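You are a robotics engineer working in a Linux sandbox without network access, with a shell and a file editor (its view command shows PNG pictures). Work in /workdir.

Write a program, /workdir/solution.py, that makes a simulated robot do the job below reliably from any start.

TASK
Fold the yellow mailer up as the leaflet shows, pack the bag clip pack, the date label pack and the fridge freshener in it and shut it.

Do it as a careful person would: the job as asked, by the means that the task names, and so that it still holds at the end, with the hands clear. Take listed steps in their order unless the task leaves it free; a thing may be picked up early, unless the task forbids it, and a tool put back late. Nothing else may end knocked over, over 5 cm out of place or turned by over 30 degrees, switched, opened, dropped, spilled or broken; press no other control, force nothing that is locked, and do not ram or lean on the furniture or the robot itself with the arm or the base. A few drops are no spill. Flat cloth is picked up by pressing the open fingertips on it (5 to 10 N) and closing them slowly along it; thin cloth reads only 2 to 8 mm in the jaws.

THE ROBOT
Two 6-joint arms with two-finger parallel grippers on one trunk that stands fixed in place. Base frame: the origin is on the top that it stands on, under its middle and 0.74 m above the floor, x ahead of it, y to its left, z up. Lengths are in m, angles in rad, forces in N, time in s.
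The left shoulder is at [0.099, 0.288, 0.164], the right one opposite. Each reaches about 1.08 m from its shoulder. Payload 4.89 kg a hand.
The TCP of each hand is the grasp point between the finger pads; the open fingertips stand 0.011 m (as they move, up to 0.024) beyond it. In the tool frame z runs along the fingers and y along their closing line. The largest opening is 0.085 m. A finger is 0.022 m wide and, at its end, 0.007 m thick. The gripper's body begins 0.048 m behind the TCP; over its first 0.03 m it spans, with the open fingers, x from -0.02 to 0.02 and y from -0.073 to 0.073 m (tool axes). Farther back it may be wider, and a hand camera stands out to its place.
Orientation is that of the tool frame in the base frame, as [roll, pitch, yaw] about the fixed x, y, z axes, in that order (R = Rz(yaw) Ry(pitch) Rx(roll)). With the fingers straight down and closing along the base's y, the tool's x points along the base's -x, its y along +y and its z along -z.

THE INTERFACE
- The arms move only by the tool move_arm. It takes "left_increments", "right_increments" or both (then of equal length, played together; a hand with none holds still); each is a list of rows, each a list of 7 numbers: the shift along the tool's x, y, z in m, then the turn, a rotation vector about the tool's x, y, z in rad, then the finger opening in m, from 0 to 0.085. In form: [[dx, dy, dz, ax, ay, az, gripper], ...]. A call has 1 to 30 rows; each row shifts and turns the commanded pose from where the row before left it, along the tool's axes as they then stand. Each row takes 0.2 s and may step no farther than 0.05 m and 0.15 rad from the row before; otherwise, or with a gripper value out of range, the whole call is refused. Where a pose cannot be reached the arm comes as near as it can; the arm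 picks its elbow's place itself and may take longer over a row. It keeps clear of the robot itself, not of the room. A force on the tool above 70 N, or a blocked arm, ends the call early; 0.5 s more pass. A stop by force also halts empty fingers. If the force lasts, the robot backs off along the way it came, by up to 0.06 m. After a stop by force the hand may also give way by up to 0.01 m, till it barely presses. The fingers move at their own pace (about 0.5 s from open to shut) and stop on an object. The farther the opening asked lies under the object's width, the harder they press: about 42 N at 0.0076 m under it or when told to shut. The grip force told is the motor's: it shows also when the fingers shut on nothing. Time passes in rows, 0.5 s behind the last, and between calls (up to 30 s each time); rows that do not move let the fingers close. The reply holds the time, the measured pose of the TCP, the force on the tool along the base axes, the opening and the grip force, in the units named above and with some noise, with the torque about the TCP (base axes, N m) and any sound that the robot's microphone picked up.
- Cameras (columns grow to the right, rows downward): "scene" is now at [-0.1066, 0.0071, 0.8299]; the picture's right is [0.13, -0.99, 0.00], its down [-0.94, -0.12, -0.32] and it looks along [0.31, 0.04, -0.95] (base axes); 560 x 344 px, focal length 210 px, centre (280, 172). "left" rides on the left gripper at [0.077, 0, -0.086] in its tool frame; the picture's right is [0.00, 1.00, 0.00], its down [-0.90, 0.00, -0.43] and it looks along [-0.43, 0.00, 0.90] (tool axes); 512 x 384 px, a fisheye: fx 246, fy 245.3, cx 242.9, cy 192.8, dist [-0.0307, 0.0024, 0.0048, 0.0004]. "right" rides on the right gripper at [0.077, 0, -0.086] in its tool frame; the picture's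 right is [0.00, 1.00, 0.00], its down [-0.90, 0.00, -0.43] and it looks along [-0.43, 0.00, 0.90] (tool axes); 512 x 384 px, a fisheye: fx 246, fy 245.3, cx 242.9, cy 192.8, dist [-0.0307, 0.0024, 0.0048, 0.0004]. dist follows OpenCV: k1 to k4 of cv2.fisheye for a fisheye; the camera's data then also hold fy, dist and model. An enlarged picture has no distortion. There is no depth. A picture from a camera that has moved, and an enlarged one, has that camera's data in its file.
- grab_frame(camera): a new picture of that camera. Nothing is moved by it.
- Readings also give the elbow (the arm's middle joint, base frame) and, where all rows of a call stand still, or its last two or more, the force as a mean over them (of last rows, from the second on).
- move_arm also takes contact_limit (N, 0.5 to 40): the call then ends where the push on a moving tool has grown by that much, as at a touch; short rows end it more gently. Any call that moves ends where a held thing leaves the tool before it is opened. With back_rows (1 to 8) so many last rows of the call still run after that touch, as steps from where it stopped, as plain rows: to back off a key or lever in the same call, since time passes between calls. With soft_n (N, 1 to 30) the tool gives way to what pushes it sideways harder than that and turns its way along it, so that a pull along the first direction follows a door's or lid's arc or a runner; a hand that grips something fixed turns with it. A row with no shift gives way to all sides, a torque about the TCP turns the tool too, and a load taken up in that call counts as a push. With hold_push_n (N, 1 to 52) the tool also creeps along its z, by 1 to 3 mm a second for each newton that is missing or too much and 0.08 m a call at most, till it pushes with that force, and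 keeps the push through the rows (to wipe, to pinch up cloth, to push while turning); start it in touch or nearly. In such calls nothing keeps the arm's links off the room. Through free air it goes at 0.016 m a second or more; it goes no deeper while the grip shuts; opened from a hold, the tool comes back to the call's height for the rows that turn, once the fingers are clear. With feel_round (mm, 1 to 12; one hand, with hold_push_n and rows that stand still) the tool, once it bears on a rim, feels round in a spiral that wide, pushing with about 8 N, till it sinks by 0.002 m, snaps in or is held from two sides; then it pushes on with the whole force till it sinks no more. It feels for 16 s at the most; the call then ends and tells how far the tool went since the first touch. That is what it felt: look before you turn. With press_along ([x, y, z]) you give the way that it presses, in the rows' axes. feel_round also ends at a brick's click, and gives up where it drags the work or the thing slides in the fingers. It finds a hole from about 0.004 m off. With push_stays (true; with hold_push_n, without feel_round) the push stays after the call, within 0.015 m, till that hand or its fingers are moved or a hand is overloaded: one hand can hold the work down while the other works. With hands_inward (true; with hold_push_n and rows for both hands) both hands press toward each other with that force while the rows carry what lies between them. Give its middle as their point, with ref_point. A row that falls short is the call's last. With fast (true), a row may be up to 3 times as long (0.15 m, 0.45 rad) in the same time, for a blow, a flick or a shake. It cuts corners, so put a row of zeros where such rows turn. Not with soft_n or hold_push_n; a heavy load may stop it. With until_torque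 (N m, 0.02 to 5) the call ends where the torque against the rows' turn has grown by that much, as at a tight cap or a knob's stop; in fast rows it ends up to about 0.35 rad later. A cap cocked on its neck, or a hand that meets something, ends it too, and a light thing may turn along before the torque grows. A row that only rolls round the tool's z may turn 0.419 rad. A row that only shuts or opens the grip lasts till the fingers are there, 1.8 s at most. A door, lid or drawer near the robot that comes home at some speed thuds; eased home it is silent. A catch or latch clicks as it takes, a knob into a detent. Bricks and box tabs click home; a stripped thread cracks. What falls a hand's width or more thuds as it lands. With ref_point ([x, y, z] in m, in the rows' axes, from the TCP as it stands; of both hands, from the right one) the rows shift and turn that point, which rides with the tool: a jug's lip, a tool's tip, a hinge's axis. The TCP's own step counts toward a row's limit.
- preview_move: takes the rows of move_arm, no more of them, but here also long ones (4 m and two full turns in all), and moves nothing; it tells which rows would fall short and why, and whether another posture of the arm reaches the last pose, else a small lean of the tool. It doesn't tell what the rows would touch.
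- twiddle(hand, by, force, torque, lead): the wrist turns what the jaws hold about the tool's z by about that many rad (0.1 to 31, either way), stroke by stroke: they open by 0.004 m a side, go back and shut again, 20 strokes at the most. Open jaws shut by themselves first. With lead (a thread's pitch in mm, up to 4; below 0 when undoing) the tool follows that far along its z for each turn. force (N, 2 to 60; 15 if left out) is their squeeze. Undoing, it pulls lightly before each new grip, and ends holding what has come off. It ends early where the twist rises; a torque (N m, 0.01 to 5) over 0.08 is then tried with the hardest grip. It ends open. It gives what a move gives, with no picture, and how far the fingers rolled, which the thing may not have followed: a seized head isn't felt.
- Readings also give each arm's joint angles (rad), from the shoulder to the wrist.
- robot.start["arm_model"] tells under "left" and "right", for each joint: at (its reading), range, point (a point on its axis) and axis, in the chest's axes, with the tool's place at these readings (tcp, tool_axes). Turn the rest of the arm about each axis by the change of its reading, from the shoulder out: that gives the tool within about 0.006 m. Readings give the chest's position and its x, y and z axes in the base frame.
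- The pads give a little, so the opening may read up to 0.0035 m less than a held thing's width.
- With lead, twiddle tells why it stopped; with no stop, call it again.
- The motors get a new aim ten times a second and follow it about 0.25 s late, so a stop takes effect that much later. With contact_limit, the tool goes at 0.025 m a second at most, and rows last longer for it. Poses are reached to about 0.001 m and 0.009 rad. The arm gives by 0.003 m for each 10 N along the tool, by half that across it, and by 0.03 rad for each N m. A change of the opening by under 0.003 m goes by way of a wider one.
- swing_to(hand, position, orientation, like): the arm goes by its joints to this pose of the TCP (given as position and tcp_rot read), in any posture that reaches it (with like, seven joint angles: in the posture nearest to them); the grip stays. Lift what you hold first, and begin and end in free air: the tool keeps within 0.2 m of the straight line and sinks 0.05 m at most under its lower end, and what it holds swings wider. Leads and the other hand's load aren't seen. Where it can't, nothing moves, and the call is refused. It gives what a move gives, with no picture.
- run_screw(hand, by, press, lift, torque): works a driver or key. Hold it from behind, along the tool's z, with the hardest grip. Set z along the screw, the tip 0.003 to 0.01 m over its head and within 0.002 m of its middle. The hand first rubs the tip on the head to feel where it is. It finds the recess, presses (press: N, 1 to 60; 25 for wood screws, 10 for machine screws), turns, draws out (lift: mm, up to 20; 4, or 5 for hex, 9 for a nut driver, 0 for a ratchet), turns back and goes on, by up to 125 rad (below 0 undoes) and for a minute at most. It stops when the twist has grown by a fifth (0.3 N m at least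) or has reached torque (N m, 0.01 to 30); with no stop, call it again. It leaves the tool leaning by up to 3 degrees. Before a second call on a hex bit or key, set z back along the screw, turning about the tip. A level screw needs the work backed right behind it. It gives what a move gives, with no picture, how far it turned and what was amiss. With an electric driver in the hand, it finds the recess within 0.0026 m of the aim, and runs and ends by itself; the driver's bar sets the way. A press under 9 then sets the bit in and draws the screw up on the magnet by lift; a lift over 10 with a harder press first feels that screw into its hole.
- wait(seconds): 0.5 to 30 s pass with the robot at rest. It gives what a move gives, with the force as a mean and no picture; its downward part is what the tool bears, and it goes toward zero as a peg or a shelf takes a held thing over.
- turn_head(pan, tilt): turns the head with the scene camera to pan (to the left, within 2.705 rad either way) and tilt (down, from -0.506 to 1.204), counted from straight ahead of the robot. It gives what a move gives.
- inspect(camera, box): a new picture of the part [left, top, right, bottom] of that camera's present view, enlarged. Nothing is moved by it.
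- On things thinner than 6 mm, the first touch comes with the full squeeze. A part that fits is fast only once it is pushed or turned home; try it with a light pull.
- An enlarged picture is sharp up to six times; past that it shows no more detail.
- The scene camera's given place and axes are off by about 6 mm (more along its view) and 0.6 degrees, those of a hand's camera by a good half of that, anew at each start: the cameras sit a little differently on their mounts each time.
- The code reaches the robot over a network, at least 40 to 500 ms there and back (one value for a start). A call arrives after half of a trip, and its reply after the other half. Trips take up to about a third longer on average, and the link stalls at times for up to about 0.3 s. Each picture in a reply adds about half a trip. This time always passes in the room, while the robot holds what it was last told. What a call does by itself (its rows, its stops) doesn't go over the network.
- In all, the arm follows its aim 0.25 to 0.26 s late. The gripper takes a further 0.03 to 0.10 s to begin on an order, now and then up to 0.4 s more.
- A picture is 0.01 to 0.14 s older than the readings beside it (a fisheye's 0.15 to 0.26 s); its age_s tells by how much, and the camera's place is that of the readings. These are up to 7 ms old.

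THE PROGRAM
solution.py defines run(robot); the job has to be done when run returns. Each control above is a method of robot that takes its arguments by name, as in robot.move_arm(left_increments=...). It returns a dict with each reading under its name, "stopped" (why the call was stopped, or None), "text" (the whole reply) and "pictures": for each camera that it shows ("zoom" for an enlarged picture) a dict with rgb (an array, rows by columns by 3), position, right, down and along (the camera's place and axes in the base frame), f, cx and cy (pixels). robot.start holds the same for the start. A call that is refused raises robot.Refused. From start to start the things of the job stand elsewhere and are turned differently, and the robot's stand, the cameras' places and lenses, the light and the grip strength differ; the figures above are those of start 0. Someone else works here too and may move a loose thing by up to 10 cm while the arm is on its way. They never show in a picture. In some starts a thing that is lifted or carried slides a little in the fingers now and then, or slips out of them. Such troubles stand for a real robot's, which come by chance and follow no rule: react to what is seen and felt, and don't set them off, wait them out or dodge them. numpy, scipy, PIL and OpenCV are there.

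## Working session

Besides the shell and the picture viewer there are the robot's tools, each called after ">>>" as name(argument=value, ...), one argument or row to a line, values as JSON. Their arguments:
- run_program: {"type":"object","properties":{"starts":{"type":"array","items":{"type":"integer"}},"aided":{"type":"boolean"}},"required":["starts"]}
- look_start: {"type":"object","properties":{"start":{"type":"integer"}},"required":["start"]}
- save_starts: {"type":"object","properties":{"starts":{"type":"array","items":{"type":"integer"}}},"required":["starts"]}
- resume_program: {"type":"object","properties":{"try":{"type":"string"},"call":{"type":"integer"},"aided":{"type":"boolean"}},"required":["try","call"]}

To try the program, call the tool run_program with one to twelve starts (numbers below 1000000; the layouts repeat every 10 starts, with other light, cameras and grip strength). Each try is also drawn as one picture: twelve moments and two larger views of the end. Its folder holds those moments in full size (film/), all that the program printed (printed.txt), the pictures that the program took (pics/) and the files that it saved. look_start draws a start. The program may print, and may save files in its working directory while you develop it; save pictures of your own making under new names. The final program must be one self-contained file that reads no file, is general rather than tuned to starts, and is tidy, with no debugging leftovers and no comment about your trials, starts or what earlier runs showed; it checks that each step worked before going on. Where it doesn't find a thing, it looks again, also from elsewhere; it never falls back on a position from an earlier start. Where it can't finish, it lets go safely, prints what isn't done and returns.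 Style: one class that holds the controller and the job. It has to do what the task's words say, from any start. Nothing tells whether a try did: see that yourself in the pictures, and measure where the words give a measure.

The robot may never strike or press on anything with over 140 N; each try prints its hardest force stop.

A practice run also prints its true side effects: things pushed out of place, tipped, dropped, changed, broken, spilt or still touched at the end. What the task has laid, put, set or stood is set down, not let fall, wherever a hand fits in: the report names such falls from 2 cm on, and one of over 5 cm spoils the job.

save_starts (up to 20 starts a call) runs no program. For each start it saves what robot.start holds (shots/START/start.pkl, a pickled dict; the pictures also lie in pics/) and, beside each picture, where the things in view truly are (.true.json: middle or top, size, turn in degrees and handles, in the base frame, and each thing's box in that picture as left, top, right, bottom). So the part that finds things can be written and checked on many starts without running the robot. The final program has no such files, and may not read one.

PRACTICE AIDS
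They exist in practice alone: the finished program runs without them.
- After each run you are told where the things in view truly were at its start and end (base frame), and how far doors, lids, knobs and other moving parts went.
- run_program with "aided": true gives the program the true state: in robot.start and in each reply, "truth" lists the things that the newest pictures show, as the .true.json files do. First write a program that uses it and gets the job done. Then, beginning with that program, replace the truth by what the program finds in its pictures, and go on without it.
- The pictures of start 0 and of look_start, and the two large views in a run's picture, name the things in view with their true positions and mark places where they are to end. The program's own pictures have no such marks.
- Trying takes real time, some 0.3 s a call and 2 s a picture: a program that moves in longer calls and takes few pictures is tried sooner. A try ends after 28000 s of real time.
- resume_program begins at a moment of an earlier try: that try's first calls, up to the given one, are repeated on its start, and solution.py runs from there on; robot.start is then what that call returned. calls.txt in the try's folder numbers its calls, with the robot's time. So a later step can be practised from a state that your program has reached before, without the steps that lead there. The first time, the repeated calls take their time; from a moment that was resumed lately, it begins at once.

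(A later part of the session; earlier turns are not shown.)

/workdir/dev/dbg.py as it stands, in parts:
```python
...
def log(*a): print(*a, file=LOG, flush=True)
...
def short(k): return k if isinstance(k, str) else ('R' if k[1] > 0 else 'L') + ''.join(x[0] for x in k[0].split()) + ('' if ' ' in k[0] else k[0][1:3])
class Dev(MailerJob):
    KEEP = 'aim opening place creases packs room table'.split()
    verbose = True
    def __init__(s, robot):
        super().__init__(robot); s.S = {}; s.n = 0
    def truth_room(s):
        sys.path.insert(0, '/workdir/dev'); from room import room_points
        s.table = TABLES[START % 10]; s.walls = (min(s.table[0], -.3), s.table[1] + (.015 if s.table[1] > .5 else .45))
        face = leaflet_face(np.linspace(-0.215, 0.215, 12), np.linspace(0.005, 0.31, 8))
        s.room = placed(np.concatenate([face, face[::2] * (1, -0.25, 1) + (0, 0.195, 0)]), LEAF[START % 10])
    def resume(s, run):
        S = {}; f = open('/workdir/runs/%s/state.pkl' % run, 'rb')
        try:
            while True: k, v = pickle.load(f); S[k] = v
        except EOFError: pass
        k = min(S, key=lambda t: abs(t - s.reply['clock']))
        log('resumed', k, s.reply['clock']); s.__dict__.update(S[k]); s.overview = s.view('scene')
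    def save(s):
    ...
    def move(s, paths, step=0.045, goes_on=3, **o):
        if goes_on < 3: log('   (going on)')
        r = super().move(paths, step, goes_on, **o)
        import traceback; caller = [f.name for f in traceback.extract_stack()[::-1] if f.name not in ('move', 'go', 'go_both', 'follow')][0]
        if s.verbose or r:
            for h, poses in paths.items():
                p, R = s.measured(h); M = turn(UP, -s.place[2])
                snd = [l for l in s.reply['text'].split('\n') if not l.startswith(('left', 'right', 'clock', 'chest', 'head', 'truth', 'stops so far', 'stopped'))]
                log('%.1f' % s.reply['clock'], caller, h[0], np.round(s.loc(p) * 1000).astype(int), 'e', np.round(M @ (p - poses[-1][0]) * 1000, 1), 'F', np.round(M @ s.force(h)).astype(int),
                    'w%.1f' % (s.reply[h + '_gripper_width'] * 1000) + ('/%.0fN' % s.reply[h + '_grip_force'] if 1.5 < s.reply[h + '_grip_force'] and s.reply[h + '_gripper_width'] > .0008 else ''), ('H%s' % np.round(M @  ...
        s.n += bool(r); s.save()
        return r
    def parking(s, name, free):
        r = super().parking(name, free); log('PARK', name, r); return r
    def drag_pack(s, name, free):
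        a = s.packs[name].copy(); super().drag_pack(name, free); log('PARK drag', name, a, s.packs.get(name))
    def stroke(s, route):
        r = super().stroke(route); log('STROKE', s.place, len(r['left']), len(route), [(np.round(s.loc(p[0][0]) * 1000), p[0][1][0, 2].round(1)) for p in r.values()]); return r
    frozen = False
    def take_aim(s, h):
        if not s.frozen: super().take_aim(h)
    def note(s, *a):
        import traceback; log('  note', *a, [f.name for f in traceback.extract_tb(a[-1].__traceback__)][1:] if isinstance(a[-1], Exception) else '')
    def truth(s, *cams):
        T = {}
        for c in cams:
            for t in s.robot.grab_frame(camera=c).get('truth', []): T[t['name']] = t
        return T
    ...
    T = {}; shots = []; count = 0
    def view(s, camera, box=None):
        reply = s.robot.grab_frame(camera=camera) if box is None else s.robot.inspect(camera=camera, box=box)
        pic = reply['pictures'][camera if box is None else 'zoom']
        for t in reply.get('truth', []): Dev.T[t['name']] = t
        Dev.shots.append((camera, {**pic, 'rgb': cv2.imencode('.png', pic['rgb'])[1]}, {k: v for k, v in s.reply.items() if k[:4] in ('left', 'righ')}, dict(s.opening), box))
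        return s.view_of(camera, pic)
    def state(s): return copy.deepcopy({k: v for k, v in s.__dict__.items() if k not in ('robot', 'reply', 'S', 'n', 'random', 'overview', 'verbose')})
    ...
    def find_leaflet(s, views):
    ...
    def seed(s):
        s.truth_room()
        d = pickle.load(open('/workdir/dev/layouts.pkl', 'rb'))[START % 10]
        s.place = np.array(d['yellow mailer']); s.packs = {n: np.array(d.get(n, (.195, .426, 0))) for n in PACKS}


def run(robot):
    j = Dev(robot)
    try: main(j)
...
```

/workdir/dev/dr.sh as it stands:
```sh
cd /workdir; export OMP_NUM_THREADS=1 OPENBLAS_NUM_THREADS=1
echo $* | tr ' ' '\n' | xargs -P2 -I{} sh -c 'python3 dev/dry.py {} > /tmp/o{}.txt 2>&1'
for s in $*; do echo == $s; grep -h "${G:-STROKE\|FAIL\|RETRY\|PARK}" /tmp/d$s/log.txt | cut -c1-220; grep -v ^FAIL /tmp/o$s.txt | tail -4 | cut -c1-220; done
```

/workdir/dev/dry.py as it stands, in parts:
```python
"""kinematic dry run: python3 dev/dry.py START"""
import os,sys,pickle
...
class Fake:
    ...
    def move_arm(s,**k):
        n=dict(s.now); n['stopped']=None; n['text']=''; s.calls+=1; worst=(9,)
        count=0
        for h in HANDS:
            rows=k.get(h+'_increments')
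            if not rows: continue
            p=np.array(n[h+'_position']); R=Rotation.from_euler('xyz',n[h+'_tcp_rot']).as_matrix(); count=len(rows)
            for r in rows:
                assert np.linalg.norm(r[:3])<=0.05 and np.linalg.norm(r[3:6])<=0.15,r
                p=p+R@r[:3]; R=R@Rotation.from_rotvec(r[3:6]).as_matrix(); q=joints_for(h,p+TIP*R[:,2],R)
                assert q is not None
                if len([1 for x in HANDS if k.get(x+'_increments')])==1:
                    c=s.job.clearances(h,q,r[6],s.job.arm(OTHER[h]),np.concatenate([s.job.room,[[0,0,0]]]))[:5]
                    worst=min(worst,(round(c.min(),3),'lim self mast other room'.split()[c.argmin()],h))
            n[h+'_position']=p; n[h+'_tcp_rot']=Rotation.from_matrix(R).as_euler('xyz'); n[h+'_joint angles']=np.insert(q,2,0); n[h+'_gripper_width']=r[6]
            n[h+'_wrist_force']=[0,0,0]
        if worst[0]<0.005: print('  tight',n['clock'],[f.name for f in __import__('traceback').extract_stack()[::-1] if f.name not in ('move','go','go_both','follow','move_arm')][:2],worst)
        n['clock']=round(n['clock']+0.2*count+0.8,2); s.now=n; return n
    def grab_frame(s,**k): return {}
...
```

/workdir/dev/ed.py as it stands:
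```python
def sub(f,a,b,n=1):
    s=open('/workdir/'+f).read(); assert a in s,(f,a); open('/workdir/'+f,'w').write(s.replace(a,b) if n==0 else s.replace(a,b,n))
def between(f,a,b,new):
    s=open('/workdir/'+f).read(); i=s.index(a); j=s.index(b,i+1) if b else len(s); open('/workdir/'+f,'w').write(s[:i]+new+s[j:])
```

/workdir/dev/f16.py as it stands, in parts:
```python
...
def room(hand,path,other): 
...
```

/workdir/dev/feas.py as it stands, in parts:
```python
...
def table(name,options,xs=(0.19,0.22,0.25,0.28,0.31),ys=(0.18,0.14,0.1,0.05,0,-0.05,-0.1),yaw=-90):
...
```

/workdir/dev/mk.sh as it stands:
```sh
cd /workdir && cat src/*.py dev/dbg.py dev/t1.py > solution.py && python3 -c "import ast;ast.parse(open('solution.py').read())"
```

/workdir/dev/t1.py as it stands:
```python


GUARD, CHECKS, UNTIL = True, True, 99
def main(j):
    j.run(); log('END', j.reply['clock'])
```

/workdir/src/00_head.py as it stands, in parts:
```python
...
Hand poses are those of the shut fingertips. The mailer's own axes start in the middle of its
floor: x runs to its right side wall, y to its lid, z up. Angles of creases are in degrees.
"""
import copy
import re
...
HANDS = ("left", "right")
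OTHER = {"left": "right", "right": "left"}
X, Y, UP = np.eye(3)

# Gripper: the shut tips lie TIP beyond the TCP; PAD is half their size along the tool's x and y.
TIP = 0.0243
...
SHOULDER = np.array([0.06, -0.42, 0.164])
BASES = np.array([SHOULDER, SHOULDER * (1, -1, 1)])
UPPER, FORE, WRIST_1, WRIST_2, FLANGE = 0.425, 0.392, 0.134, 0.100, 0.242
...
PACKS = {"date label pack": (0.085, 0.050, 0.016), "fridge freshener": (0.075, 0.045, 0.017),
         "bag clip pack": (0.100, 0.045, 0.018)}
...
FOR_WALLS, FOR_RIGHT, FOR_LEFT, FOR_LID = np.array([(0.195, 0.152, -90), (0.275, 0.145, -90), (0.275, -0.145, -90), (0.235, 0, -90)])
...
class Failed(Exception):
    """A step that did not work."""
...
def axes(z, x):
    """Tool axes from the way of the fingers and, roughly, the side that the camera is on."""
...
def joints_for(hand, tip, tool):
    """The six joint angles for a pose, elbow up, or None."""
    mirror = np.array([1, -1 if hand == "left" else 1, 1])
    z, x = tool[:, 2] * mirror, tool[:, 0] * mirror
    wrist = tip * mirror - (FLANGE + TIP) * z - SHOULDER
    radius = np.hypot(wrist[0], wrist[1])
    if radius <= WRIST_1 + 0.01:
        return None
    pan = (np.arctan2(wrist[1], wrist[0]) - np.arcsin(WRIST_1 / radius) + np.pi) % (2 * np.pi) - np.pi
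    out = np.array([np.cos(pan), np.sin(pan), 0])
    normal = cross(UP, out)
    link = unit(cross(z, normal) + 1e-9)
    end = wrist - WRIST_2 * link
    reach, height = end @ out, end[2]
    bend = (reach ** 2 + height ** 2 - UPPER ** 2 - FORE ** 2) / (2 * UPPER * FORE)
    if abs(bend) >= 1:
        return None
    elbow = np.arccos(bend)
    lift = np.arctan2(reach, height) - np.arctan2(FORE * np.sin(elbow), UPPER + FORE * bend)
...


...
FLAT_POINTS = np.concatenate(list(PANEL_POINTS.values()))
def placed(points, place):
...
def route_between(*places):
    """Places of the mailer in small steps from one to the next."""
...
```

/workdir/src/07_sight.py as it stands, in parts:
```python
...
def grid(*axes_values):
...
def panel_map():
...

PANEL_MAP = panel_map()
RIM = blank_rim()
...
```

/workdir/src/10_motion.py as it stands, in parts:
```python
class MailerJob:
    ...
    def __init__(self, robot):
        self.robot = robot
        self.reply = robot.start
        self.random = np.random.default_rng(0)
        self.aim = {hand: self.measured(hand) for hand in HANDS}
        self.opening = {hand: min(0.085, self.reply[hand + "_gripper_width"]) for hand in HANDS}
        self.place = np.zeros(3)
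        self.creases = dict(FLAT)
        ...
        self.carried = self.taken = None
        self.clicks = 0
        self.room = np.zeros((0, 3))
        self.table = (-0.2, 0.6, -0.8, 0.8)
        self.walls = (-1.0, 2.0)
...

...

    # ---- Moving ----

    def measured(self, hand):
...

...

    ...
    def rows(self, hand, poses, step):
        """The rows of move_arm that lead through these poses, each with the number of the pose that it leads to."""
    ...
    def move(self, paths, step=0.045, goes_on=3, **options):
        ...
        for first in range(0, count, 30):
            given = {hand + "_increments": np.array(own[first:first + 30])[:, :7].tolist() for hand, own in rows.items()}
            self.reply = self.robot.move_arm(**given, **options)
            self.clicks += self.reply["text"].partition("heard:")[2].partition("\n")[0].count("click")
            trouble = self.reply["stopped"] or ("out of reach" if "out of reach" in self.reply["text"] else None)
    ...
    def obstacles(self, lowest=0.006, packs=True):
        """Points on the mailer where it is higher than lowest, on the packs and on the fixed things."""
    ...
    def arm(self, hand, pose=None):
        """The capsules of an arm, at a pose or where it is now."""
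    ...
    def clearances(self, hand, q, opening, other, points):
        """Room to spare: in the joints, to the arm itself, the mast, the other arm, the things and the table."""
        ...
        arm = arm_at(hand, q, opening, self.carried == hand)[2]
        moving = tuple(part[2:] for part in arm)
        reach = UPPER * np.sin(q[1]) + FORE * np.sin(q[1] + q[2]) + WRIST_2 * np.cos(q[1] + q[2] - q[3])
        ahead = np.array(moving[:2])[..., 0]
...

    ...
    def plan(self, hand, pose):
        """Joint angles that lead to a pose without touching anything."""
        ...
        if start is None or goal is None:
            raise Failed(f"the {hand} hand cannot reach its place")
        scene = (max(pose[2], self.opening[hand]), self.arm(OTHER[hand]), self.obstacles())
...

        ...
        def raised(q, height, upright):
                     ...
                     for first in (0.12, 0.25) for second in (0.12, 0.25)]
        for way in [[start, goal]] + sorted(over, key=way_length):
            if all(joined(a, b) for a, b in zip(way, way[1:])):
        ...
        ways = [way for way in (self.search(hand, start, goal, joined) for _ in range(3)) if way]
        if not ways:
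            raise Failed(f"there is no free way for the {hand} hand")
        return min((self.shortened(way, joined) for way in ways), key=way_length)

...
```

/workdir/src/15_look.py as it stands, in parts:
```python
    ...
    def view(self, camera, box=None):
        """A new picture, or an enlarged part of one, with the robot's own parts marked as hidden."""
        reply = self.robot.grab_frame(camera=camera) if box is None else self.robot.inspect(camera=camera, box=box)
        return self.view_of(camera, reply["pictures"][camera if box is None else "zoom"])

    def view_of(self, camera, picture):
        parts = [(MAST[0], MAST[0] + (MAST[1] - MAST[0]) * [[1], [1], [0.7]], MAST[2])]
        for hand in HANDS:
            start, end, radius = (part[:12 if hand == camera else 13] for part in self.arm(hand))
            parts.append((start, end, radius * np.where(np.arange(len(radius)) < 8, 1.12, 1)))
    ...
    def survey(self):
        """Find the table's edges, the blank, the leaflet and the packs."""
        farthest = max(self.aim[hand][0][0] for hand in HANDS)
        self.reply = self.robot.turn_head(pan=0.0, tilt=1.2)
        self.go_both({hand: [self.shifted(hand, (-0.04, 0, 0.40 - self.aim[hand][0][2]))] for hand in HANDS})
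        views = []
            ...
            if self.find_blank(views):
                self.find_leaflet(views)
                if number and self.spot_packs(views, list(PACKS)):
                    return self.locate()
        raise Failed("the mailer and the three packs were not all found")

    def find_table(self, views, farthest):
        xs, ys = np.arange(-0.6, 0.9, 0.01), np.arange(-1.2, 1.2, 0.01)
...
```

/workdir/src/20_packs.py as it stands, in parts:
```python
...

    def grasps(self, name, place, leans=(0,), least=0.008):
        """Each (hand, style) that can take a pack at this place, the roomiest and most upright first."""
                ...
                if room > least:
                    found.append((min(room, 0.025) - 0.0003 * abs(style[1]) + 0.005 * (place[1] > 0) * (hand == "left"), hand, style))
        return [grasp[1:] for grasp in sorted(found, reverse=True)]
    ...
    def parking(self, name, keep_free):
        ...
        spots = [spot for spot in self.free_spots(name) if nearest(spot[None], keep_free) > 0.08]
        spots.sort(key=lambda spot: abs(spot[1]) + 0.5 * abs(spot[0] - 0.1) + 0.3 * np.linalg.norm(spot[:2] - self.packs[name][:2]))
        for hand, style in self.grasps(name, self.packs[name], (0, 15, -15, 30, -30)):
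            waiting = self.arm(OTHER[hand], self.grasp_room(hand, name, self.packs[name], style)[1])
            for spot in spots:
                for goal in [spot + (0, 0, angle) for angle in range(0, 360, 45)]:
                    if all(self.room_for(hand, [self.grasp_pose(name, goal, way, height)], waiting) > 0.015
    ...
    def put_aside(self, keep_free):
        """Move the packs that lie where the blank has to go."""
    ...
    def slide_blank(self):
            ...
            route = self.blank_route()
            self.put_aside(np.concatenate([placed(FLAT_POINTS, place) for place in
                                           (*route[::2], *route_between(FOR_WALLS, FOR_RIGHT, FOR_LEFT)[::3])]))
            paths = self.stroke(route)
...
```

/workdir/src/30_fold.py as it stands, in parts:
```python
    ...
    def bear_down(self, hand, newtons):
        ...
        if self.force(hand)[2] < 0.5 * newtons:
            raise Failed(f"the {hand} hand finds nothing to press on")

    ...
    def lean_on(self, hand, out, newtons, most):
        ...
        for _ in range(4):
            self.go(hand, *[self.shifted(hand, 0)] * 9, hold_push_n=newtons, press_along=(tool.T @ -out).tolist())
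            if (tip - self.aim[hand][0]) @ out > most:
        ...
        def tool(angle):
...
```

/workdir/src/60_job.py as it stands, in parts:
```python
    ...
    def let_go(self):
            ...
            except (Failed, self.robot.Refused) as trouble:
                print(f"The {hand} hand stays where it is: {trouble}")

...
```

```bash
cd /workdir; cat > /tmp/e.py <<'E'
import sys; sys.path.insert(0,'/workdir/dev')
from ed import *
sub('src/10_motion.py','''        for way in [[start, goal]] + sorted(over, key=way_length):''','''        for radius, z in ((0.29, 0.2), (0.25, 0.42)):
            drawn_in = joints_for("right", SHOULDER * (1, 1, 0) + (radius, 0, z), axes(-UP, -X))
            over += [[start, raised(start, height, False), *[np.r_[q[0], drawn_in[1:5], q[5]] for q in (start, goal)],
                      raised(goal, height, False), goal] for height in (0.12, 0.25)]
        for way in [[start, goal]] + sorted(over, key=way_length):''')
sub('src/10_motion.py','''        if not ways:
            raise Failed(f"there is no free way for the {hand} hand")''','''        if not ways:
            self.dead_ends.append((hand, pose[0]))
            raise Failed(f"there is no free way for the {hand} hand")''')
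sub('src/10_motion.py','''        self.clicks = 0
''','''        self.clicks = 0
        self.dead_ends = []
''')
sub('src/20_packs.py','''                    found.append((min(room, 0.025) - 0.0003 * abs(style[1]) + 0.005 * (place[1] > 0) * (hand == "left"), hand, style))''',
'''                    worth = min(room, 0.025) - 0.0003 * abs(style[1]) - 0.03 * self.detour(hand, place)
                    found.append((worth, hand, style))''')
sub('src/20_packs.py','''    def grasps(self''','''    def detour(self, hand, spot):
        """How awkward a spot is for a hand: across the middle, or where it found no way before."""
        across = spot[1] if hand == "right" else -spot[1]
        return np.clip(4 * across + 0.2, 0, 1) + sum(own == hand and np.linalg.norm((tip - spot)[:2]) < 0.1 for own, tip in self.dead_ends)

    def grasps(self''')
sub('src/20_packs.py','''        spots.sort(key=lambda spot: abs(spot[1]) + 0.5 * abs(spot[0] - 0.1) + 0.3 * np.linalg.norm(spot[:2] - self.packs[name][:2]))
''','')
sub('src/20_packs.py','''            for spot in spots:
                for goal''','''            for spot in sorted(spots, key=lambda spot: np.linalg.norm((spot - self.packs[name])[:2]) + 0.3 * self.detour(hand, spot)):
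                for goal''')
sub('src/20_packs.py','''            self.put_aside(np.concatenate([placed(FLAT_POINTS, place) for place in
                                           (*route[::2], *route_between(FOR_WALLS, FOR_RIGHT, FOR_LEFT)[::3])]))''',
'''            self.put_aside(np.concatenate([WORK_AREA] + [placed(FLAT_POINTS, place) for place in (*route[::2], FOR_WALLS)]))''')
sub('src/07_sight.py','''PANEL_MAP = panel_map()''','''WORK_AREA = np.concatenate([grid(np.arange(0.15, 0.43, 0.02), np.arange(-0.29, 0.3, 0.02), [0]),
                            grid(np.arange(0.15, 0.35, 0.02), np.arange(0.3, 0.41, 0.02), [0])])
PANEL_MAP = panel_map()''')
E
python3 /tmp/e.py; sh dev/mk.sh; timeout 570 sh dev/dr.sh 3 9 6 8 0 1 2 4 | grep -v "fold_flap\|release"
```

```text
== 3
PARK date label pack ('right', (1, -15, 0), array([-0.095, -0.175,  0.   ]))
PARK fridge freshener ('left', (-1, 15, 0), array([0.33, 0.5 , 0.  ]))
PARK bag clip pack None
PARK fridge freshener ('left', (-1, 15, 0), array([0.33, 0.5 , 0.  ]))
PARK bag clip pack None
PARK bag clip pack None
PARK drag bag clip pack [  0.182  -0.338 -71.   ] [  0.255  -0.375 -71.   ]
STROKE [ 0.232  0.069 76.   ] 50 50 [(array([ 60., -93.,   5.]), np.float64(-0.4)), (array([-124.,   88.,    5.]), np.float64(-0.4))]
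  note RETRY there is no free way for the left hand ['front_wall', 'fold_front', 'hold_and_approach', 'travel', 'plan']
  note RETRY there is no free way for the left hand ['front_wall', 'fold_front', 'hold_and_approach', 'approach', 'travel', 'plan']
  note RETRY there is no free way for the left hand ['front_wall', 'fold_front', 'hold_and_approach', 'approach', 'travel', 'plan']
  note RETRY there is no free way for the left hand ['front_wall', 'fold_front', 'hold_and_approach', 'approach', 'travel', 'plan']
  note RETRY there is no free way for the left hand ['front_wall', 'fold_front', 'hold_and_approach', 'approach', 'travel', 'plan']
  note RETRY there is no free way for the left hand ['front_wall', 'fold_front', 'hold_and_approach', 'approach', 'travel', 'plan']
Not done: the front wall, the back wall, the right side wall, the left side wall, packing the date label pack, packing the fridge freshener, packing the bag clip pack, shutting the lid (there is no free way for the left 
clock 189.6 calls 67 cpu 42.6 [  0.195   0.152 -90.   ] {'bag ': array([  0.255,  -0.375, -71.   ]), 'date': array([-0.095, -0.175,  0.   ]), 'frid': array([0.33, 0.5 , 0.  ])}
== 9
PARK date label pack None
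PARK fridge freshener None
PARK drag date label pack [  0.217  -0.343 121.   ] [  0.255  -0.39  121.   ]
PARK fridge freshener None
  note RETRY there is no free way for the right hand ['lay_out', 'slide_blank', 'put_aside', 'drag_pack', 'drag_pack', 'travel', 'plan']
PARK fridge freshener None
  note RETRY there is no free way for the right hand ['lay_out', 'slide_blank', 'put_aside', 'drag_pack', 'drag_pack', 'travel', 'plan']
PARK fridge freshener None
PARK drag fridge freshener [ 0.183  0.369 88.   ] [ 0.23   0.335 88.   ]
PARK fridge freshener ('right', (1, 0, 0), array([-0.195, -0.04 , 90.   ]))
  note RETRY there is no free way for the right hand ['lay_out', 'slide_blank', 'put_aside', 'take', 'travel', 'plan']
PARK fridge freshener ('right', (1, 0, 0), array([-0.195, -0.04 , 90.   ]))
  note RETRY there is no free way for the right hand ['lay_out', 'slide_blank', 'put_aside', 'take', 'travel', 'plan']
FAIL AssertionError() [('main', 2143), ('run', 1986), ('persist', 2126), ('persist', 1959), ('draw_back', 1460), ('move', 2032), ('move', 676), ('move_arm', 18)]
  tight 27.0 ['travel', 'make_way'] (np.float64(0.003), 'other', 'right')
  tight 49.6 ['draw_back', 'persist'] (np.float64(-0.02), 'lim', 'right')
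clock 51.2 calls 20 cpu 41.1 [  0.202  -0.008 101.   ] {'date': array([  0.255,  -0.39 , 121.   ]), 'frid': array([ 0.23 ,  0.335, 88.   ]), 'bag ': array([  0.078,  -0.279, 113.   ])}
== 6
PARK date label pack ('left', (1, 30, 0), array([0.41, 0.41, 0.  ]))
PARK fridge freshener ('left', (-1, 0, 0), array([ 0.56 , -0.115,  0.   ]))
PARK fridge freshener ('left', (-1, 0, 0), array([ 0.56 , -0.115,  0.   ]))
STROKE [   0.17    -0.064 -115.   ] 20 20 [(array([-50., 272.,   2.]), np.float64(-0.1)), (array([140.,   0.,   5.]), np.float64(-0.4))]
PARK bag clip pack ('left', (-1, 15, 0), array([0.11 , 0.135, 0.   ]))
The mailer is folded, packed and shut.
clock 789.2 calls 346 cpu 16.4 [  0.235   0.    -90.   ] {}
== 8
PARK date label pack None
PARK bag clip pack ('left', (-1, 15, 0), array([-0.04 ,  0.135,  0.   ]))
PARK date label pack None
PARK drag date label pack [   0.154    0.31  -151.   ] [   0.185    0.26  -151.   ]
PARK date label pack ('left', (-1, -30, 0), array([ 0.41,  0.41, 90.  ]))
STROKE [   0.179   -0.065 -111.   ] 20 20 [(array([-50., 272.,   2.]), np.float64(-0.1)), (array([140.,  -0.,   5.]), np.float64(-0.4))]
PARK fridge freshener None
PARK drag fridge freshener [  0.196  -0.426 176.   ] [  0.235  -0.34  176.   ]
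  note RETRY there is no free way for the left hand ['pack_in', 'take', 'travel', 'plan']
  tight 667.2 ['travel', 'carry'] (np.float64(0.004), 'other', 'left')
The mailer is folded, packed and shut.
clock 814.8 calls 352 cpu 25.8 [  0.235   0.    -90.   ] {}
== 0
PARK date label pack ('right', (-1, 15, 0), array([-0.095, -0.165, 45.   ]))
PARK fridge freshener None
PARK bag clip pack ('right', (1, -30, 0), array([ 0.33 , -0.515, 90.   ]))
PARK fridge freshener None
PARK bag clip pack ('right', (1, -30, 0), array([ 0.33 , -0.515, 90.   ]))
PARK fridge freshener None
PARK drag fridge freshener [0.195 0.426 0.   ] [0.33 0.51 0.  ]
STROKE [  0.229   0.067 110.   ] 42 42 [(array([ 60., -93.,   5.]), np.float64(-0.4)), (array([-124.,   88.,    5.]), np.float64(-0.4))]
The mailer is folded, packed and shut.
clock 756.4 calls 332 cpu 25.7 [  0.235   0.    -90.   ] {}
== 1
PARK date label pack ('right', (1, 0, 0), array([-0.095, -0.175,  0.   ]))
PARK fridge freshener ('left', (1, -30, 0), array([  0.28,   0.6 , 135.  ]))
PARK bag clip pack None
PARK fridge freshener ('left', (1, -30, 0), array([  0.28,   0.6 , 135.  ]))
PARK bag clip pack None
PARK bag clip pack None
PARK drag bag clip pack [ 0.133 -0.245 42.   ] [ 0.255 -0.375 42.   ]
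STROKE [ 0.169  0.082 64.   ] 34 40 [(array([60., 93.,  5.]), np.float64(-0.4)), (array([-60., -93.,   5.]), np.float64(-0.4))]
STROKE [  0.191    0.1412 -66.3077] 7 7 [(array([-124.,   88.,    5.]), np.float64(-0.4)), (array([218.,  -0.,   2.]), np.float64(-0.1))]
  note RETRY there is no free way for the left hand ['pack_in', 'take', 'travel', 'plan']
  note RETRY there is no free way for the left hand ['pack_in', 'take', 'travel', 'plan']
The mailer is folded, packed and shut.
clock 792.2 calls 344 cpu 31.7 [  0.235   0.    -90.   ] {}
== 2
PARK date label pack ('right', (1, 30, 0), array([-0.12, -0.2 , 45.  ]))
PARK fridge freshener None
PARK bag clip pack ('right', (1, 0, 0), array([ 0.33, -0.5 ,  0.  ]))
PARK fridge freshener None
PARK bag clip pack ('right', (1, 0, 0), array([ 0.33, -0.5 ,  0.  ]))
PARK fridge freshener None
PARK drag fridge freshener [   0.165    0.285 -110.   ] [   0.155    0.25  -110.   ]
PARK fridge freshener ('left', (1, 30, 0), array([0.33, 0.5 , 0.  ]))
STROKE [ 0.201 -0.021 77.   ] 37 43 [(array([124.,  88.,   5.]), np.float64(-0.4)), (array([-60., -93.,   5.]), np.float64(-0.4))]
STROKE [  0.1959   0.1273 -66.1429] 7 7 [(array([-124.,   88.,    5.]), np.float64(-0.4)), (array([218.,   0.,   2.]), np.float64(-0.1))]
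The mailer is folded, packed and shut.
clock 835.8 calls 356 cpu 31.8 [  0.235   0.    -90.   ] {}
== 4
PARK date label pack None
PARK bag clip pack ('right', (1, 30, 0), array([ -0.07,  -0.15, 135.  ]))
PARK date label pack None
PARK drag date label pack [   0.105   -0.245 -137.   ] [   0.13    -0.225 -137.   ]
PARK date label pack ('right', (1, -30, 0), array([-0.17 , -0.225, 45.   ]))
STROKE [  0.188   0.16  107.   ] 19 42 [(array([60., 93.,  5.]), np.float64(-0.4)), (array([-124.,  -88.,    5.]), np.float64(-0.4))]
STROKE [  0.1911   0.1565 178.561 ] 22 24 [(array([-140.,   -0.,    5.]), np.float64(-0.4)), (array([124.,  88.,   5.]), np.float64(-0.4))]
STROKE [  0.1947   0.1524 262.0488] 3 3 [(array([-124.,   88.,    2.]), np.float64(-0.1)), (array([218.,  -0.,   2.]), np.float64(-0.1))]
PARK fridge freshener ('left', (-1, -30, 0), array([  0.33,   0.6 , 135.  ]))
The mailer is folded, packed and shut.
clock 840.4 calls 358 cpu 22.7 [  0.235   0.    -90.   ] {}
```

```bash
cd /workdir; cat > /tmp/e.py <<'E'
import sys; sys.path.insert(0,'/workdir/dev')
from ed import *
sub('dev/dbg.py','''    frozen = False''','''    def plan(s, hand, pose):
        try: return super().plan(hand, pose)
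        except Failed:
            scene = (max(pose[2], s.opening[hand]), s.arm(OTHER[hand]), s.obstacles())
            pickle.dump((hand, pose, s.state(), {k: v for k, v in s.reply.items() if k[:4] in ('left', 'righ')}), open('noway%d.pkl' % len(s.dead_ends), 'wb'))
            for p in (s.aim[hand], pose):
                q = joints_for(hand, *p[:2]); log('  NOWAY', hand, p[0].round(3), p[1][:, 2].round(2), 'q', None if q is None else q.round(2), (s.clearances(hand, q, *scene) * 1000).round(), 'other', s.aim[OTHER[hand]][0].round(2))
            raise
    frozen = False''')
E
python3 /tmp/e.py; sh dev/mk.sh; G=NOWAY timeout 570 sh dev/dr.sh 3 9 8 1 | grep -v "fold_flap\|release"
```

```text
== 3
clock 168.8 calls 58 cpu 20.0 [  0.195   0.152 -90.   ] {'bag ': array([  0.255,  -0.375, -71.   ]), 'date': array([-0.095, -0.175,  0.   ]), 'frid': array([0.33, 0.5 , 0.  ])}
== 9
  tight 27.0 ['travel', 'make_way'] (np.float64(0.003), 'other', 'right')
clock 35.4 calls 12 cpu 16.1 [  0.202  -0.008 101.   ] {'date': array([  0.255,  -0.39 , 121.   ]), 'frid': array([ 0.183,  0.369, 88.   ]), 'bag ': array([  0.078,  -0.279, 113.   ])}
== 8
  tight 73.0 ['take', 'put_aside'] (np.float64(-0.003), 'self', 'left')
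  tight 74.6 ['travel', 'carry'] (np.float64(-0.001), 'self', 'left')
clock 649.8 calls 295 cpu 19.2 [  0.235   0.    -90.   ] {'frid': array([  0.235,  -0.34 , 176.   ]), 'bag ': array([-0.04 ,  0.135,  0.   ])}
== 1
clock 653.8 calls 297 cpu 25.5 [  0.235   0.    -90.   ] {'bag ': array([ 0.255, -0.375, 42.   ])}
```

```bash
cd /workdir; tail -2 /tmp/d3/log.txt | cut -c1-300; sed -i 's/^    frozen = False/    def state(s): return copy.deepcopy({k: v for k, v in s.__dict__.items() if k not in ("robot", "reply", "S", "n", "random", "overview", "verbose")})\n    frozen = False/' dev/dbg.py; grep -n "def state" dev/dbg.py
```

```text
168.8 scoop l [  29 -133   30] e [-0. -0. -0.] F [0 0 0] w50.0 H[ 0  0 32]  
FAIL AttributeError("Can't get local object 'survey.<locals>.<lambda>'") [('main', 2151), ('run', 1986), ('persist', 2134), ('persist', 1962), ('front_wall', 1602), ('fold_front', 1586), ('hold_and_approach', 1434), ('travel', 836), ('plan', 2052)]
65:    def state(s): return copy.deepcopy({k: v for k, v in s.__dict__.items() if k not in ("robot", "reply", "S", "n", "random", "overview", "verbose")})
91:    def state(s): return copy.deepcopy({k: v for k, v in s.__dict__.items() if k not in ('robot', 'reply', 'S', 'n', 'random', 'overview', 'verbose')})
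```

```bash
cd /workdir; sed -i '65d' dev/dbg.py; sed -i "s/'random', 'overview', 'verbose')/'random', 'overview', 'verbose', 'look_around')/" dev/dbg.py; sh dev/mk.sh; G=NOWAY timeout 570 sh dev/dr.sh 3 9 8 1 | grep -v "fold_flap\|release" | awk '!s[$0]++'
```

```text
== 3
  NOWAY left [0.062 0.123 0.03 ] [ 0.1   0.   -0.99] q [ 1.19 -0.24  2.63  2.42  1.67 -0.38] [37. 43. 60. 92. 13. 28.] other [0.23 0.12 0.01]
  NOWAY left [0.054 0.123 0.048] [ 0.47  0.   -0.88] q [ 1.56 -0.12  2.58  2.46  2.06  1.56] [ 46.  43.  23. 143.  16.  46.] other [0.23 0.12 0.01]
  NOWAY left [0.052 0.123 0.129] [ 0.1   0.   -0.99] q [ 1.23 -0.47  2.44  2.    1.67 -0.35] [ 74.  63.  74. 135.  25. 114.] other [0.26 0.09 0.12]
  NOWAY left [0.054 0.123 0.048] [ 0.47  0.   -0.88] q [ 1.56 -0.12  2.58  2.46  2.06  1.56] [ 46.  43.  23. 191.  16.  46.] other [0.26 0.09 0.12]
  NOWAY left [0.048 0.123 0.169] [ 0.1   0.   -0.99] q [ 1.24 -0.52  2.35  1.87  1.67 -0.33] [ 92.  63.  75. 155.  24. 114.] other [0.27 0.08 0.16]
  NOWAY left [0.054 0.123 0.048] [ 0.47  0.   -0.88] q [ 1.56 -0.12  2.58  2.46  2.06  1.56] [ 46.  43.  23. 207.  16.  46.] other [0.27 0.08 0.16]
  NOWAY left [0.048 0.123 0.169] [ 0.1   0.   -0.99] q [ 1.24 -0.52  2.35  1.87  1.67 -0.33] [ 92.  63.  75. 168.  24. 114.] other [0.28 0.07 0.19]
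  NOWAY left [0.054 0.123 0.048] [ 0.47  0.   -0.88] q [ 1.56 -0.12  2.58  2.46  2.06  1.56] [ 46.  43.  23. 219.  16.  46.] other [0.28 0.07 0.19]
Not done: the front wall, the back wall, the right side wall, the left side wall, packing the date label pack, packing the fridge freshener, packing the bag clip pack, shutting the lid (there is no free way for the left 
clock 189.6 calls 67 cpu 30.9 [  0.195   0.152 -90.   ] {'bag ': array([  0.255,  -0.375, -71.   ]), 'date': array([-0.095, -0.175,  0.   ]), 'frid': array([0.33, 0.5 , 0.  ])}
== 9
  NOWAY right [ 0.36 -0.4   0.38] [-0. -0. -1.] q [-0.4  -0.51  1.79  1.28  1.57 -0.46] [179.  68. 126. 320.  96. 114.] other [0.35 0.05 0.42]
  NOWAY right [0.183 0.369 0.06 ] [-0.26 -0.26 -0.93] q [ 1.2   1.13  0.44  1.22  1.42 -1.19] [29. 76. 26. 14. 29. 45.] other [0.35 0.05 0.42]
  NOWAY right [0.23  0.335 0.072] [-0.26 -0.26 -0.93] q [ 1.13  1.03  0.61  1.28  1.44 -1.25] [62. 74. 54. 23. 41. 58.] other [0.35 0.05 0.42]
  NOWAY right [0.23  0.335 0.061] [ 0.  0. -1.] q [1.18 0.77 1.17 1.94 1.57 2.78] [45. 68. 58. 25. 46. 61.] other [0.35 0.05 0.42]
  NOWAY right [0.245 0.35  0.126] [-0.26 -0.26 -0.93] q [ 1.12  1.17  0.2   1.01  1.45 -1.26] [-20.  74.  54.  24.  97. 112.] other [0.35 0.05 0.42]
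  tight 27.0 ['travel', 'make_way'] (np.float64(0.003), 'other', 'right')
  tight 49.6 ['draw_back', 'persist'] (np.float64(-0.02), 'lim', 'right')
clock 51.2 calls 20 cpu 42.3 [  0.202  -0.008 101.   ] {'date': array([  0.255,  -0.39 , 121.   ]), 'frid': array([ 0.23 ,  0.335, 88.   ]), 'bag ': array([  0.078,  -0.279, 113.   ])}
== 8
  NOWAY left [0.36 0.4  0.38] [-0. -0. -1.] q [-0.4  -0.51  1.79  1.28  1.57 -0.46] [179.  68. 126. 318. 125. 114.] other [ 0.35 -0.05  0.42]
  NOWAY left [ 0.235 -0.34   0.061] [ 0.  0. -1.] q [ 1.17  0.79  1.14  1.93  1.57 -2.04] [168.  68.  57.  26.  46.  61.] other [ 0.35 -0.05  0.42]
  tight 667.2 ['travel', 'carry'] (np.float64(0.004), 'other', 'left')
The mailer is folded, packed and shut.
clock 814.8 calls 352 cpu 22.5 [  0.235   0.    -90.   ] {}
== 1
  NOWAY left [0.24  0.    0.103] [ 0.  0. -1.] q [0.87 0.03 2.14 2.17 1.57 0.87] [135.  68. 114.  39.  60. 103.] other [ 0.35 -0.05  0.42]
  NOWAY left [ 0.255 -0.375  0.061] [ 0.  0. -1.] q [ 1.17  0.89  0.95  1.84  1.57 -1.24] [131.  68.  48.  18.  46.  61.] other [ 0.35 -0.05  0.42]
  NOWAY left [0.24  0.    0.143] [ 0.  0. -1.] q [ 0.87 -0.03  2.07  2.05  1.57  0.87] [148.  68. 139.  26.  75. 114.] other [ 0.35 -0.05  0.42]
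clock 792.2 calls 344 cpu 35.1 [  0.235   0.    -90.   ] {}
```

```bash
cd /workdir
cat > /tmp/e.py <<'E'
import sys; sys.path.insert(0,'/workdir/dev')
from ed import *
sub('src/00_head.py','''Angles of creases are in degrees.
"""''','''Angles of creases are in degrees.
The steps are written for a leaflet on the robot's right; with one on its left they are done mirrored.
"""''')
sub('src/00_head.py','''X, Y, UP = np.eye(3)
''','''X, Y, UP = np.eye(3)
MIRROR = np.array([1, -1, 1])
''')
sub('src/00_head.py','np.array([1, -1 if hand == "left" else 1, 1])','MIRROR if hand == "left" else 1',0)
sub('src/00_head.py','SHOULDER * (1, -1, 1)','SHOULDER * MIRROR')
sub('src/10_motion.py','''        self.reply = robot.start
        self.random = np.random.default_rng(0)
        self.aim = {hand: self.measured(hand) for hand in HANDS}
        self.opening = {hand: min(0.085, self.reply[hand + "_gripper_width"]) for hand in HANDS}
''','''        self.mirrored = False
        self.begin(robot.start)
        self.random = np.random.default_rng(0)
''')
sub('src/10_motion.py','''    # ---- Moving ----
''','''    # ---- The robot, seen directly or in the mirror ----

    def begin(self, reply):
        self.read(reply)
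        self.aim = {hand: self.measured(hand) for hand in HANDS}
        self.opening = {hand: min(0.085, self.reply[hand + "_gripper_width"]) for hand in HANDS}

    def real(self, name):
        """The robot's own name for a hand or a camera."""
        return OTHER.get(name, name) if self.mirrored else name

    def read(self, reply):
        self.reply = dict(reply)
        for hand in HANDS:
            for name, signs in (("position", MIRROR), ("tcp_rot", -MIRROR), ("wrist_force", MIRROR), ("gripper_width", 1), ("joint angles", 1)):
                self.reply[f"{hand}_{name}"] = np.multiply(reply[f"{self.real(hand)}_{name}"], signs if self.mirrored else 1)

    def send(self, rows, options):
        signs = MIRROR if self.mirrored else np.ones(3)
        given = {self.real(hand) + "_increments": (own * np.r_[signs, signs * signs[1], 1]).tolist() for hand, own in rows.items()}
        given.update({name: (value * signs).tolist() if name == "press_along" else value for name, value in options.items()})
        self.read(self.robot.move_arm(**given))

    def picture(self, camera, box):
        if box is None:
            picture = self.robot.grab_frame(camera=self.real(camera))["pictures"][self.real(camera)]
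        else:
            picture = self.robot.inspect(camera=self.real(camera), box=box)["pictures"]["zoom"]
        return {**picture, **{name: picture[name] * MIRROR for name in ("position", "right", "down", "along") if self.mirrored}}

    # ---- Moving ----
''')
sub('src/10_motion.py','''            given = {hand + "_increments": np.array(own[first:first + 30])[:, :7].tolist() for hand, own in rows.items()}
            self.reply = self.robot.move_arm(**given, **options)
''','''            self.send({hand: np.array(own[first:first + 30])[:, :7] for hand, own in rows.items()}, options)
''')
sub('src/30_fold.py','press_along=(tool.T @ -out).tolist()','press_along=tool.T @ -out')
sub('src/10_motion.py','''        moving = tuple(part[2:] for part in arm)
''','''        moving = (arm[0][1:], arm[1][1:], arm[2][1:] - 0.012 * (np.arange(12) == 0))
''')
sub('src/10_motion.py','f"the {hand} hand cannot reach its place"','f"the {self.real(hand)} hand cannot reach its place"')
sub('src/10_motion.py','f"there is no free way for the {hand} hand"','f"there is no free way for the {self.real(hand)} hand"')
sub('src/30_fold.py','f"the {hand} hand finds','f"the {self.real(hand)} hand finds')
sub('src/60_job.py','f"The {hand} hand stays','f"The {self.real(hand)} hand stays')
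sub('src/60_job.py','the right side wall','the first side wall'); sub('src/60_job.py','the left side wall','the second side wall')
sub('src/15_look.py','''        reply = self.robot.grab_frame(camera=camera) if box is None else self.robot.inspect(camera=camera, box=box)
        return self.view_of(camera, reply["pictures"][camera if box is None else "zoom"])
''','''        return self.view_of(camera, self.picture(camera, box))
''')
sub('src/15_look.py','''        farthest = max(self.aim[hand][0][0] for hand in HANDS)
        self.reply = self.robot.turn_head(pan=0.0, tilt=1.2)
''','''        farthest = max(self.robot.start[hand + "_position"][0] for hand in HANDS)
        self.read(self.robot.turn_head(pan=0.0, tilt=1.2))
''')
sub('src/15_look.py','''                self.find_leaflet(views)
''','''                self.find_leaflet(views)
                if self.room[:, 1].sum() > 0 and not self.mirrored:
                    self.mirrored, self.room = True, self.room * MIRROR
                    self.begin(self.robot.wait(seconds=0.5))
                    return self.survey()
''')
sub('src/20_packs.py','''        for hand in HANDS:
            for style in [(end''','''        for hand in [hand for hand in HANDS if self.detour(hand, place) < 1]:
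            for style in [(end''')
sub('src/20_packs.py','''        return np.clip(4 * across + 0.2, 0, 1) + sum(''','''        return max(0, 3.5 * across + 0.2) + 0.4 * sum(''')
sub('src/20_packs.py','''                for hand in HANDS:
                    for toward''','''                for hand in [min(HANDS, key=lambda hand: self.detour(hand, place))]:
                    for toward''')
# dev
between('dev/dbg.py','    def view(s, camera, box=None):','    def state(s)','''    def mirror_truth(s, t):
        if not s.mirrored: return t
        t = dict(t); t['name'] = t['name'].replace('left', '@').replace('right', 'left').replace('@', 'right')
        if 'centre' in t: t['centre'] = t['centre'] * MIRROR
        if 'yaw' in t: t['yaw'] = round((-t['yaw']) % 360 - 180, 1)
        return t
    def picture(s, camera, box):
        pic = super().picture(camera, box)
        for t in map(s.mirror_truth, s.robot.last.get('truth', [])): Dev.T[t['name']] = t
        Dev.shots.append((camera, {**pic, 'rgb': cv2.imencode('.png', pic['rgb'])[1]}, {k: v for k, v in s.reply.items() if k[:4] in ('left', 'righ')}, dict(s.opening), box))
        return pic
''')
sub('dev/dbg.py',"for t in s.robot.grab_frame(camera=c).get('truth', []): T","for t in map(s.mirror_truth, s.robot.grab_frame(camera=s.real(c)).get('truth', [])): T")
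sub('dev/dbg.py',"super().__init__(robot); s.S","super().__init__(Spy(robot)); s.S")
sub('dev/dbg.py',"class Dev(MailerJob):",'''class Spy:
    def __init__(s, r): s.r = r; s.last = {}
    def __getattr__(s, n):
        f = getattr(s.r, n)
        if n not in ('grab_frame', 'inspect'): return f
        def g(**k): s.last = f(**k); return s.last
        return g
class Dev(MailerJob):''')
sub('dev/dbg.py',"s.__dict__.update(S[k]); s.overview","s.__dict__.update(S[k]); s.read(s.robot.start); s.overview")
sub('dev/dbg.py',"s.reply[h + '_grip_force']","s.reply[s.real(h) + '_grip_force']",0)
sub('dev/dbg.py',"for n in PACKS}\n",'''for n in PACKS}
        if s.room[:, 1].sum() > 0:
            s.mirrored = True; s.room = s.room * MIRROR; s.table = (*s.table[:2], -s.table[3], -s.table[2]); s.begin(s.robot.now)
            s.place = s.place * (1, -1, -1) - (0, 0, 180); s.packs = {n: p * (1, -1, -1) for n, p in s.packs.items()}
''')
sub('dev/dry.py',"c=s.job.clearances(h,q,r[6],s.job.arm(OTHER[h])","c=s.job.clearances(s.job.real(h),q,r[6],s.job.arm(OTHER[s.job.real(h)])")
E
python3 /tmp/e.py; grep -n "def true_place" -B0 -A2 dev/dbg.py; sh dev/mk.sh; G="NOWAY\|PARK\|STROKE\|FAIL\|RETRY" timeout 570 sh dev/dr.sh 3 9 8 1 0 2 4 6| grep -v "fold_flap\|release" | awk '!s[$0]++'
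```

```text
110:    def true_place(s, T):
111-        m = T['yellow mailer']; yaw = m['yaw']
112-        return np.array([m['centre'][0], m['centre'][1], s.place[2] + (yaw - s.place[2] + 180) % 360 - 180])
== 3
PARK date label pack ('left', (1, -15, 0), array([-0.095,  0.185,  0.   ]))
PARK bag clip pack None
PARK drag bag clip pack [ 0.182  0.338 71.   ] [ 0.33  0.51 71.  ]
STROKE [   0.232   -0.069 -256.   ] 34 43 [(array([124., -88.,   5.]), np.float64(-0.4)), (array([-124.,   88.,    5.]), np.float64(-0.4))]
STROKE [   0.2029    0.1046 -125.5714] 10 10 [(array([-124.,   88.,    2.]), np.float64(-0.1)), (array([218.,  -0.,   5.]), np.float64(-0.4))]
PARK fridge freshener ('right', (-1, 15, 0), array([ 0.33, -0.34,  0.  ]))
The mailer is folded, packed and shut.
clock 773.4 calls 346 cpu 17.3 [  0.235   0.    -90.   ] {}
== 9
PARK date label pack None
PARK drag date label pack [   0.217    0.343 -121.   ] [   0.205    0.225 -121.   ]
PARK date label pack ('left', (1, 30, 0), array([ -0.145,   0.225, 135.   ]))
PARK drag bag clip pack [   0.078    0.279 -113.   ] [   0.105    0.225 -113.   ]
PARK bag clip pack ('left', (1, 30, 0), array([-0.195,  0.075, 45.   ]))
STROKE [   0.202    0.008 -281.   ] 40 44 [(array([60., 93.,  5.]), np.float64(-0.4)), (array([-60., -93.,   5.]), np.float64(-0.4))]
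STROKE [   0.1957    0.1386 -434.2791] 5 5 [(array([-124.,   88.,    2.]), np.float64(-0.1)), (array([218.,   0.,   2.]), np.float64(-0.1))]
PARK fridge freshener None
PARK drag fridge freshener [  0.183  -0.369 -88.   ] [  0.18   -0.225 -88.   ]
clock 822.0 calls 358 cpu 29.4 [  0.235   0.    -90.   ] {}
== 8
PARK bag clip pack ('left', (-1, 15, 0), array([-0.04 ,  0.135,  0.   ]))
PARK drag date label pack [   0.154    0.31  -151.   ] [   0.16    0.21 -151.  ]
PARK date label pack ('left', (-1, -30, 0), array([ 0.41,  0.41, 90.  ]))
STROKE [   0.179   -0.065 -111.   ] 20 20 [(array([-50., 272.,   2.]), np.float64(-0.1)), (array([140.,  -0.,   5.]), np.float64(-0.4))]
PARK drag fridge freshener [  0.196  -0.426 176.   ] [  0.31   -0.265 176.   ]
clock 790.2 calls 352 cpu 23.3 [  0.235   0.    -90.   ] {}
== 1
PARK date label pack ('left', (1, 0, 0), array([-0.095,  0.185,  0.   ]))
PARK drag bag clip pack [  0.133   0.245 -42.   ] [  0.13   0.21 -42.  ]
PARK bag clip pack ('left', (-1, 15, 0), array([-0.17,  0.06, 90.  ]))
STROKE [   0.169   -0.082 -244.   ] 40 40 [(array([ 60., -93.,   2.]), np.float64(-0.1)), (array([-60.,  93.,   5.]), np.float64(-0.4))]
PARK fridge freshener ('right', (1, -30, 0), array([ 0.28 , -0.615, 45.   ]))
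clock 802.8 calls 354 cpu 20.0 [  0.235   0.    -90.   ] {}
== 0
PARK date label pack ('left', (-1, 15, 0), array([-0.12,  0.16,  0.  ]))
PARK bag clip pack ('left', (1, -30, 0), array([  0.33,   0.51, 135.  ]))
STROKE [   0.229   -0.067 -290.   ] 37 42 [(array([124.,  88.,   5.]), np.float64(-0.4)), (array([-60., -93.,   5.]), np.float64(-0.4))]
STROKE [   0.1991    0.1253 -430.4878] 6 6 [(array([-124.,   88.,    2.]), np.float64(-0.1)), (array([218.,  -0.,   2.]), np.float64(-0.1))]
PARK drag fridge freshener [ 0.195 -0.426 -0.   ] [ 0.33 -0.34 -0.  ]
clock 768.0 calls 343 cpu 22.7 [  0.235   0.    -90.   ] {}
== 2
PARK date label pack ('left', (1, 30, 0), array([ -0.17 ,   0.235, 135.   ]))
PARK bag clip pack ('left', (1, 0, 0), array([0.33, 0.51, 0.  ]))
PARK drag fridge freshener [  0.165  -0.285 110.   ] [  0.155  -0.215 110.   ]
PARK fridge freshener ('right', (1, 30, 0), array([-0.17 , -0.115,  0.   ]))
  NOWAY right [ 0.155 -0.216  0.052] [ 0.17 -0.47 -0.87] q [ 1.01 -0.18  2.5   1.98  1.98  2.3 ] [ 62.  47.  64. 229.  46.  28.] other [0.36 0.4  0.38]
  NOWAY right [-0.171 -0.115  0.052] [-0.5   0.   -0.87] q [ 1.45 -0.16  2.58  2.35  1.05 -1.71] [ 46.  59.  26. 251.  19.  28.] other [0.36 0.4  0.38]
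  note RETRY there is no free way for the left hand ['lay_out', 'slide_blank', 'put_aside', 'carry', 'travel', 'plan', 'plan']
PARK fridge freshener ('right', (1, 30, 0), array([ 0.33 , -0.515,  0.   ]))
STROKE [   0.201    0.021 -257.   ] 40 43 [(array([124., -88.,   5.]), np.float64(-0.4)), (array([-124.,   88.,    5.]), np.float64(-0.4))]
STROKE [   0.1954    0.1426 -101.9286] 4 4 [(array([-124.,   88.,    2.]), np.float64(-0.1)), (array([218.,   0.,   2.]), np.float64(-0.1))]
clock 825.4 calls 370 cpu 42.0 [  0.235   0.    -90.   ] {}
== 4
PARK bag clip pack ('left', (1, 30, 0), array([ -0.12 ,   0.185, 135.   ]))
PARK drag date label pack [  0.105   0.245 137.   ] [  0.105   0.21  137.   ]
PARK date label pack ('left', (1, -30, 0), array([ -0.17,   0.06, 270.  ]))
STROKE [   0.188   -0.16  -287.   ] 25 42 [(array([124.,  88.,   5.]), np.float64(-0.4)), (array([-60., -93.,   5.]), np.float64(-0.4))]
STROKE [   0.1921    0.0226 -382.4146] 18 18 [(array([-124.,   88.,    5.]), np.float64(-0.4)), (array([124., -88.,   5.]), np.float64(-0.4))]
PARK fridge freshener ('right', (-1, -30, 0), array([ 0.305, -0.615, 45.   ]))
clock 824.6 calls 358 cpu 22.6 [  0.235   0.    -90.   ] {}
== 6
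PARK date label pack ('left', (1, 30, 0), array([0.41, 0.41, 0.  ]))
PARK drag fridge freshener [  0.231  -0.327 -81.   ] [  0.31  -0.29 -81.  ]
PARK fridge freshener ('right', (1, -15, 0), array([ 0.235, -0.64 , 45.   ]))
STROKE [   0.17    -0.064 -115.   ] 20 20 [(array([-50., 272.,   2.]), np.float64(-0.1)), (array([140.,   0.,   5.]), np.float64(-0.4))]
PARK bag clip pack ('left', (-1, 15, 0), array([0.11 , 0.135, 0.   ]))
clock 819.4 calls 363 cpu 17.1 [  0.235   0.    -90.   ] {}
```

```bash
cd /workdir; sed -i 's/True, True, 99/True, True, 1/' dev/t1.py; sh dev/mk.sh
```

```text
(no output)
```

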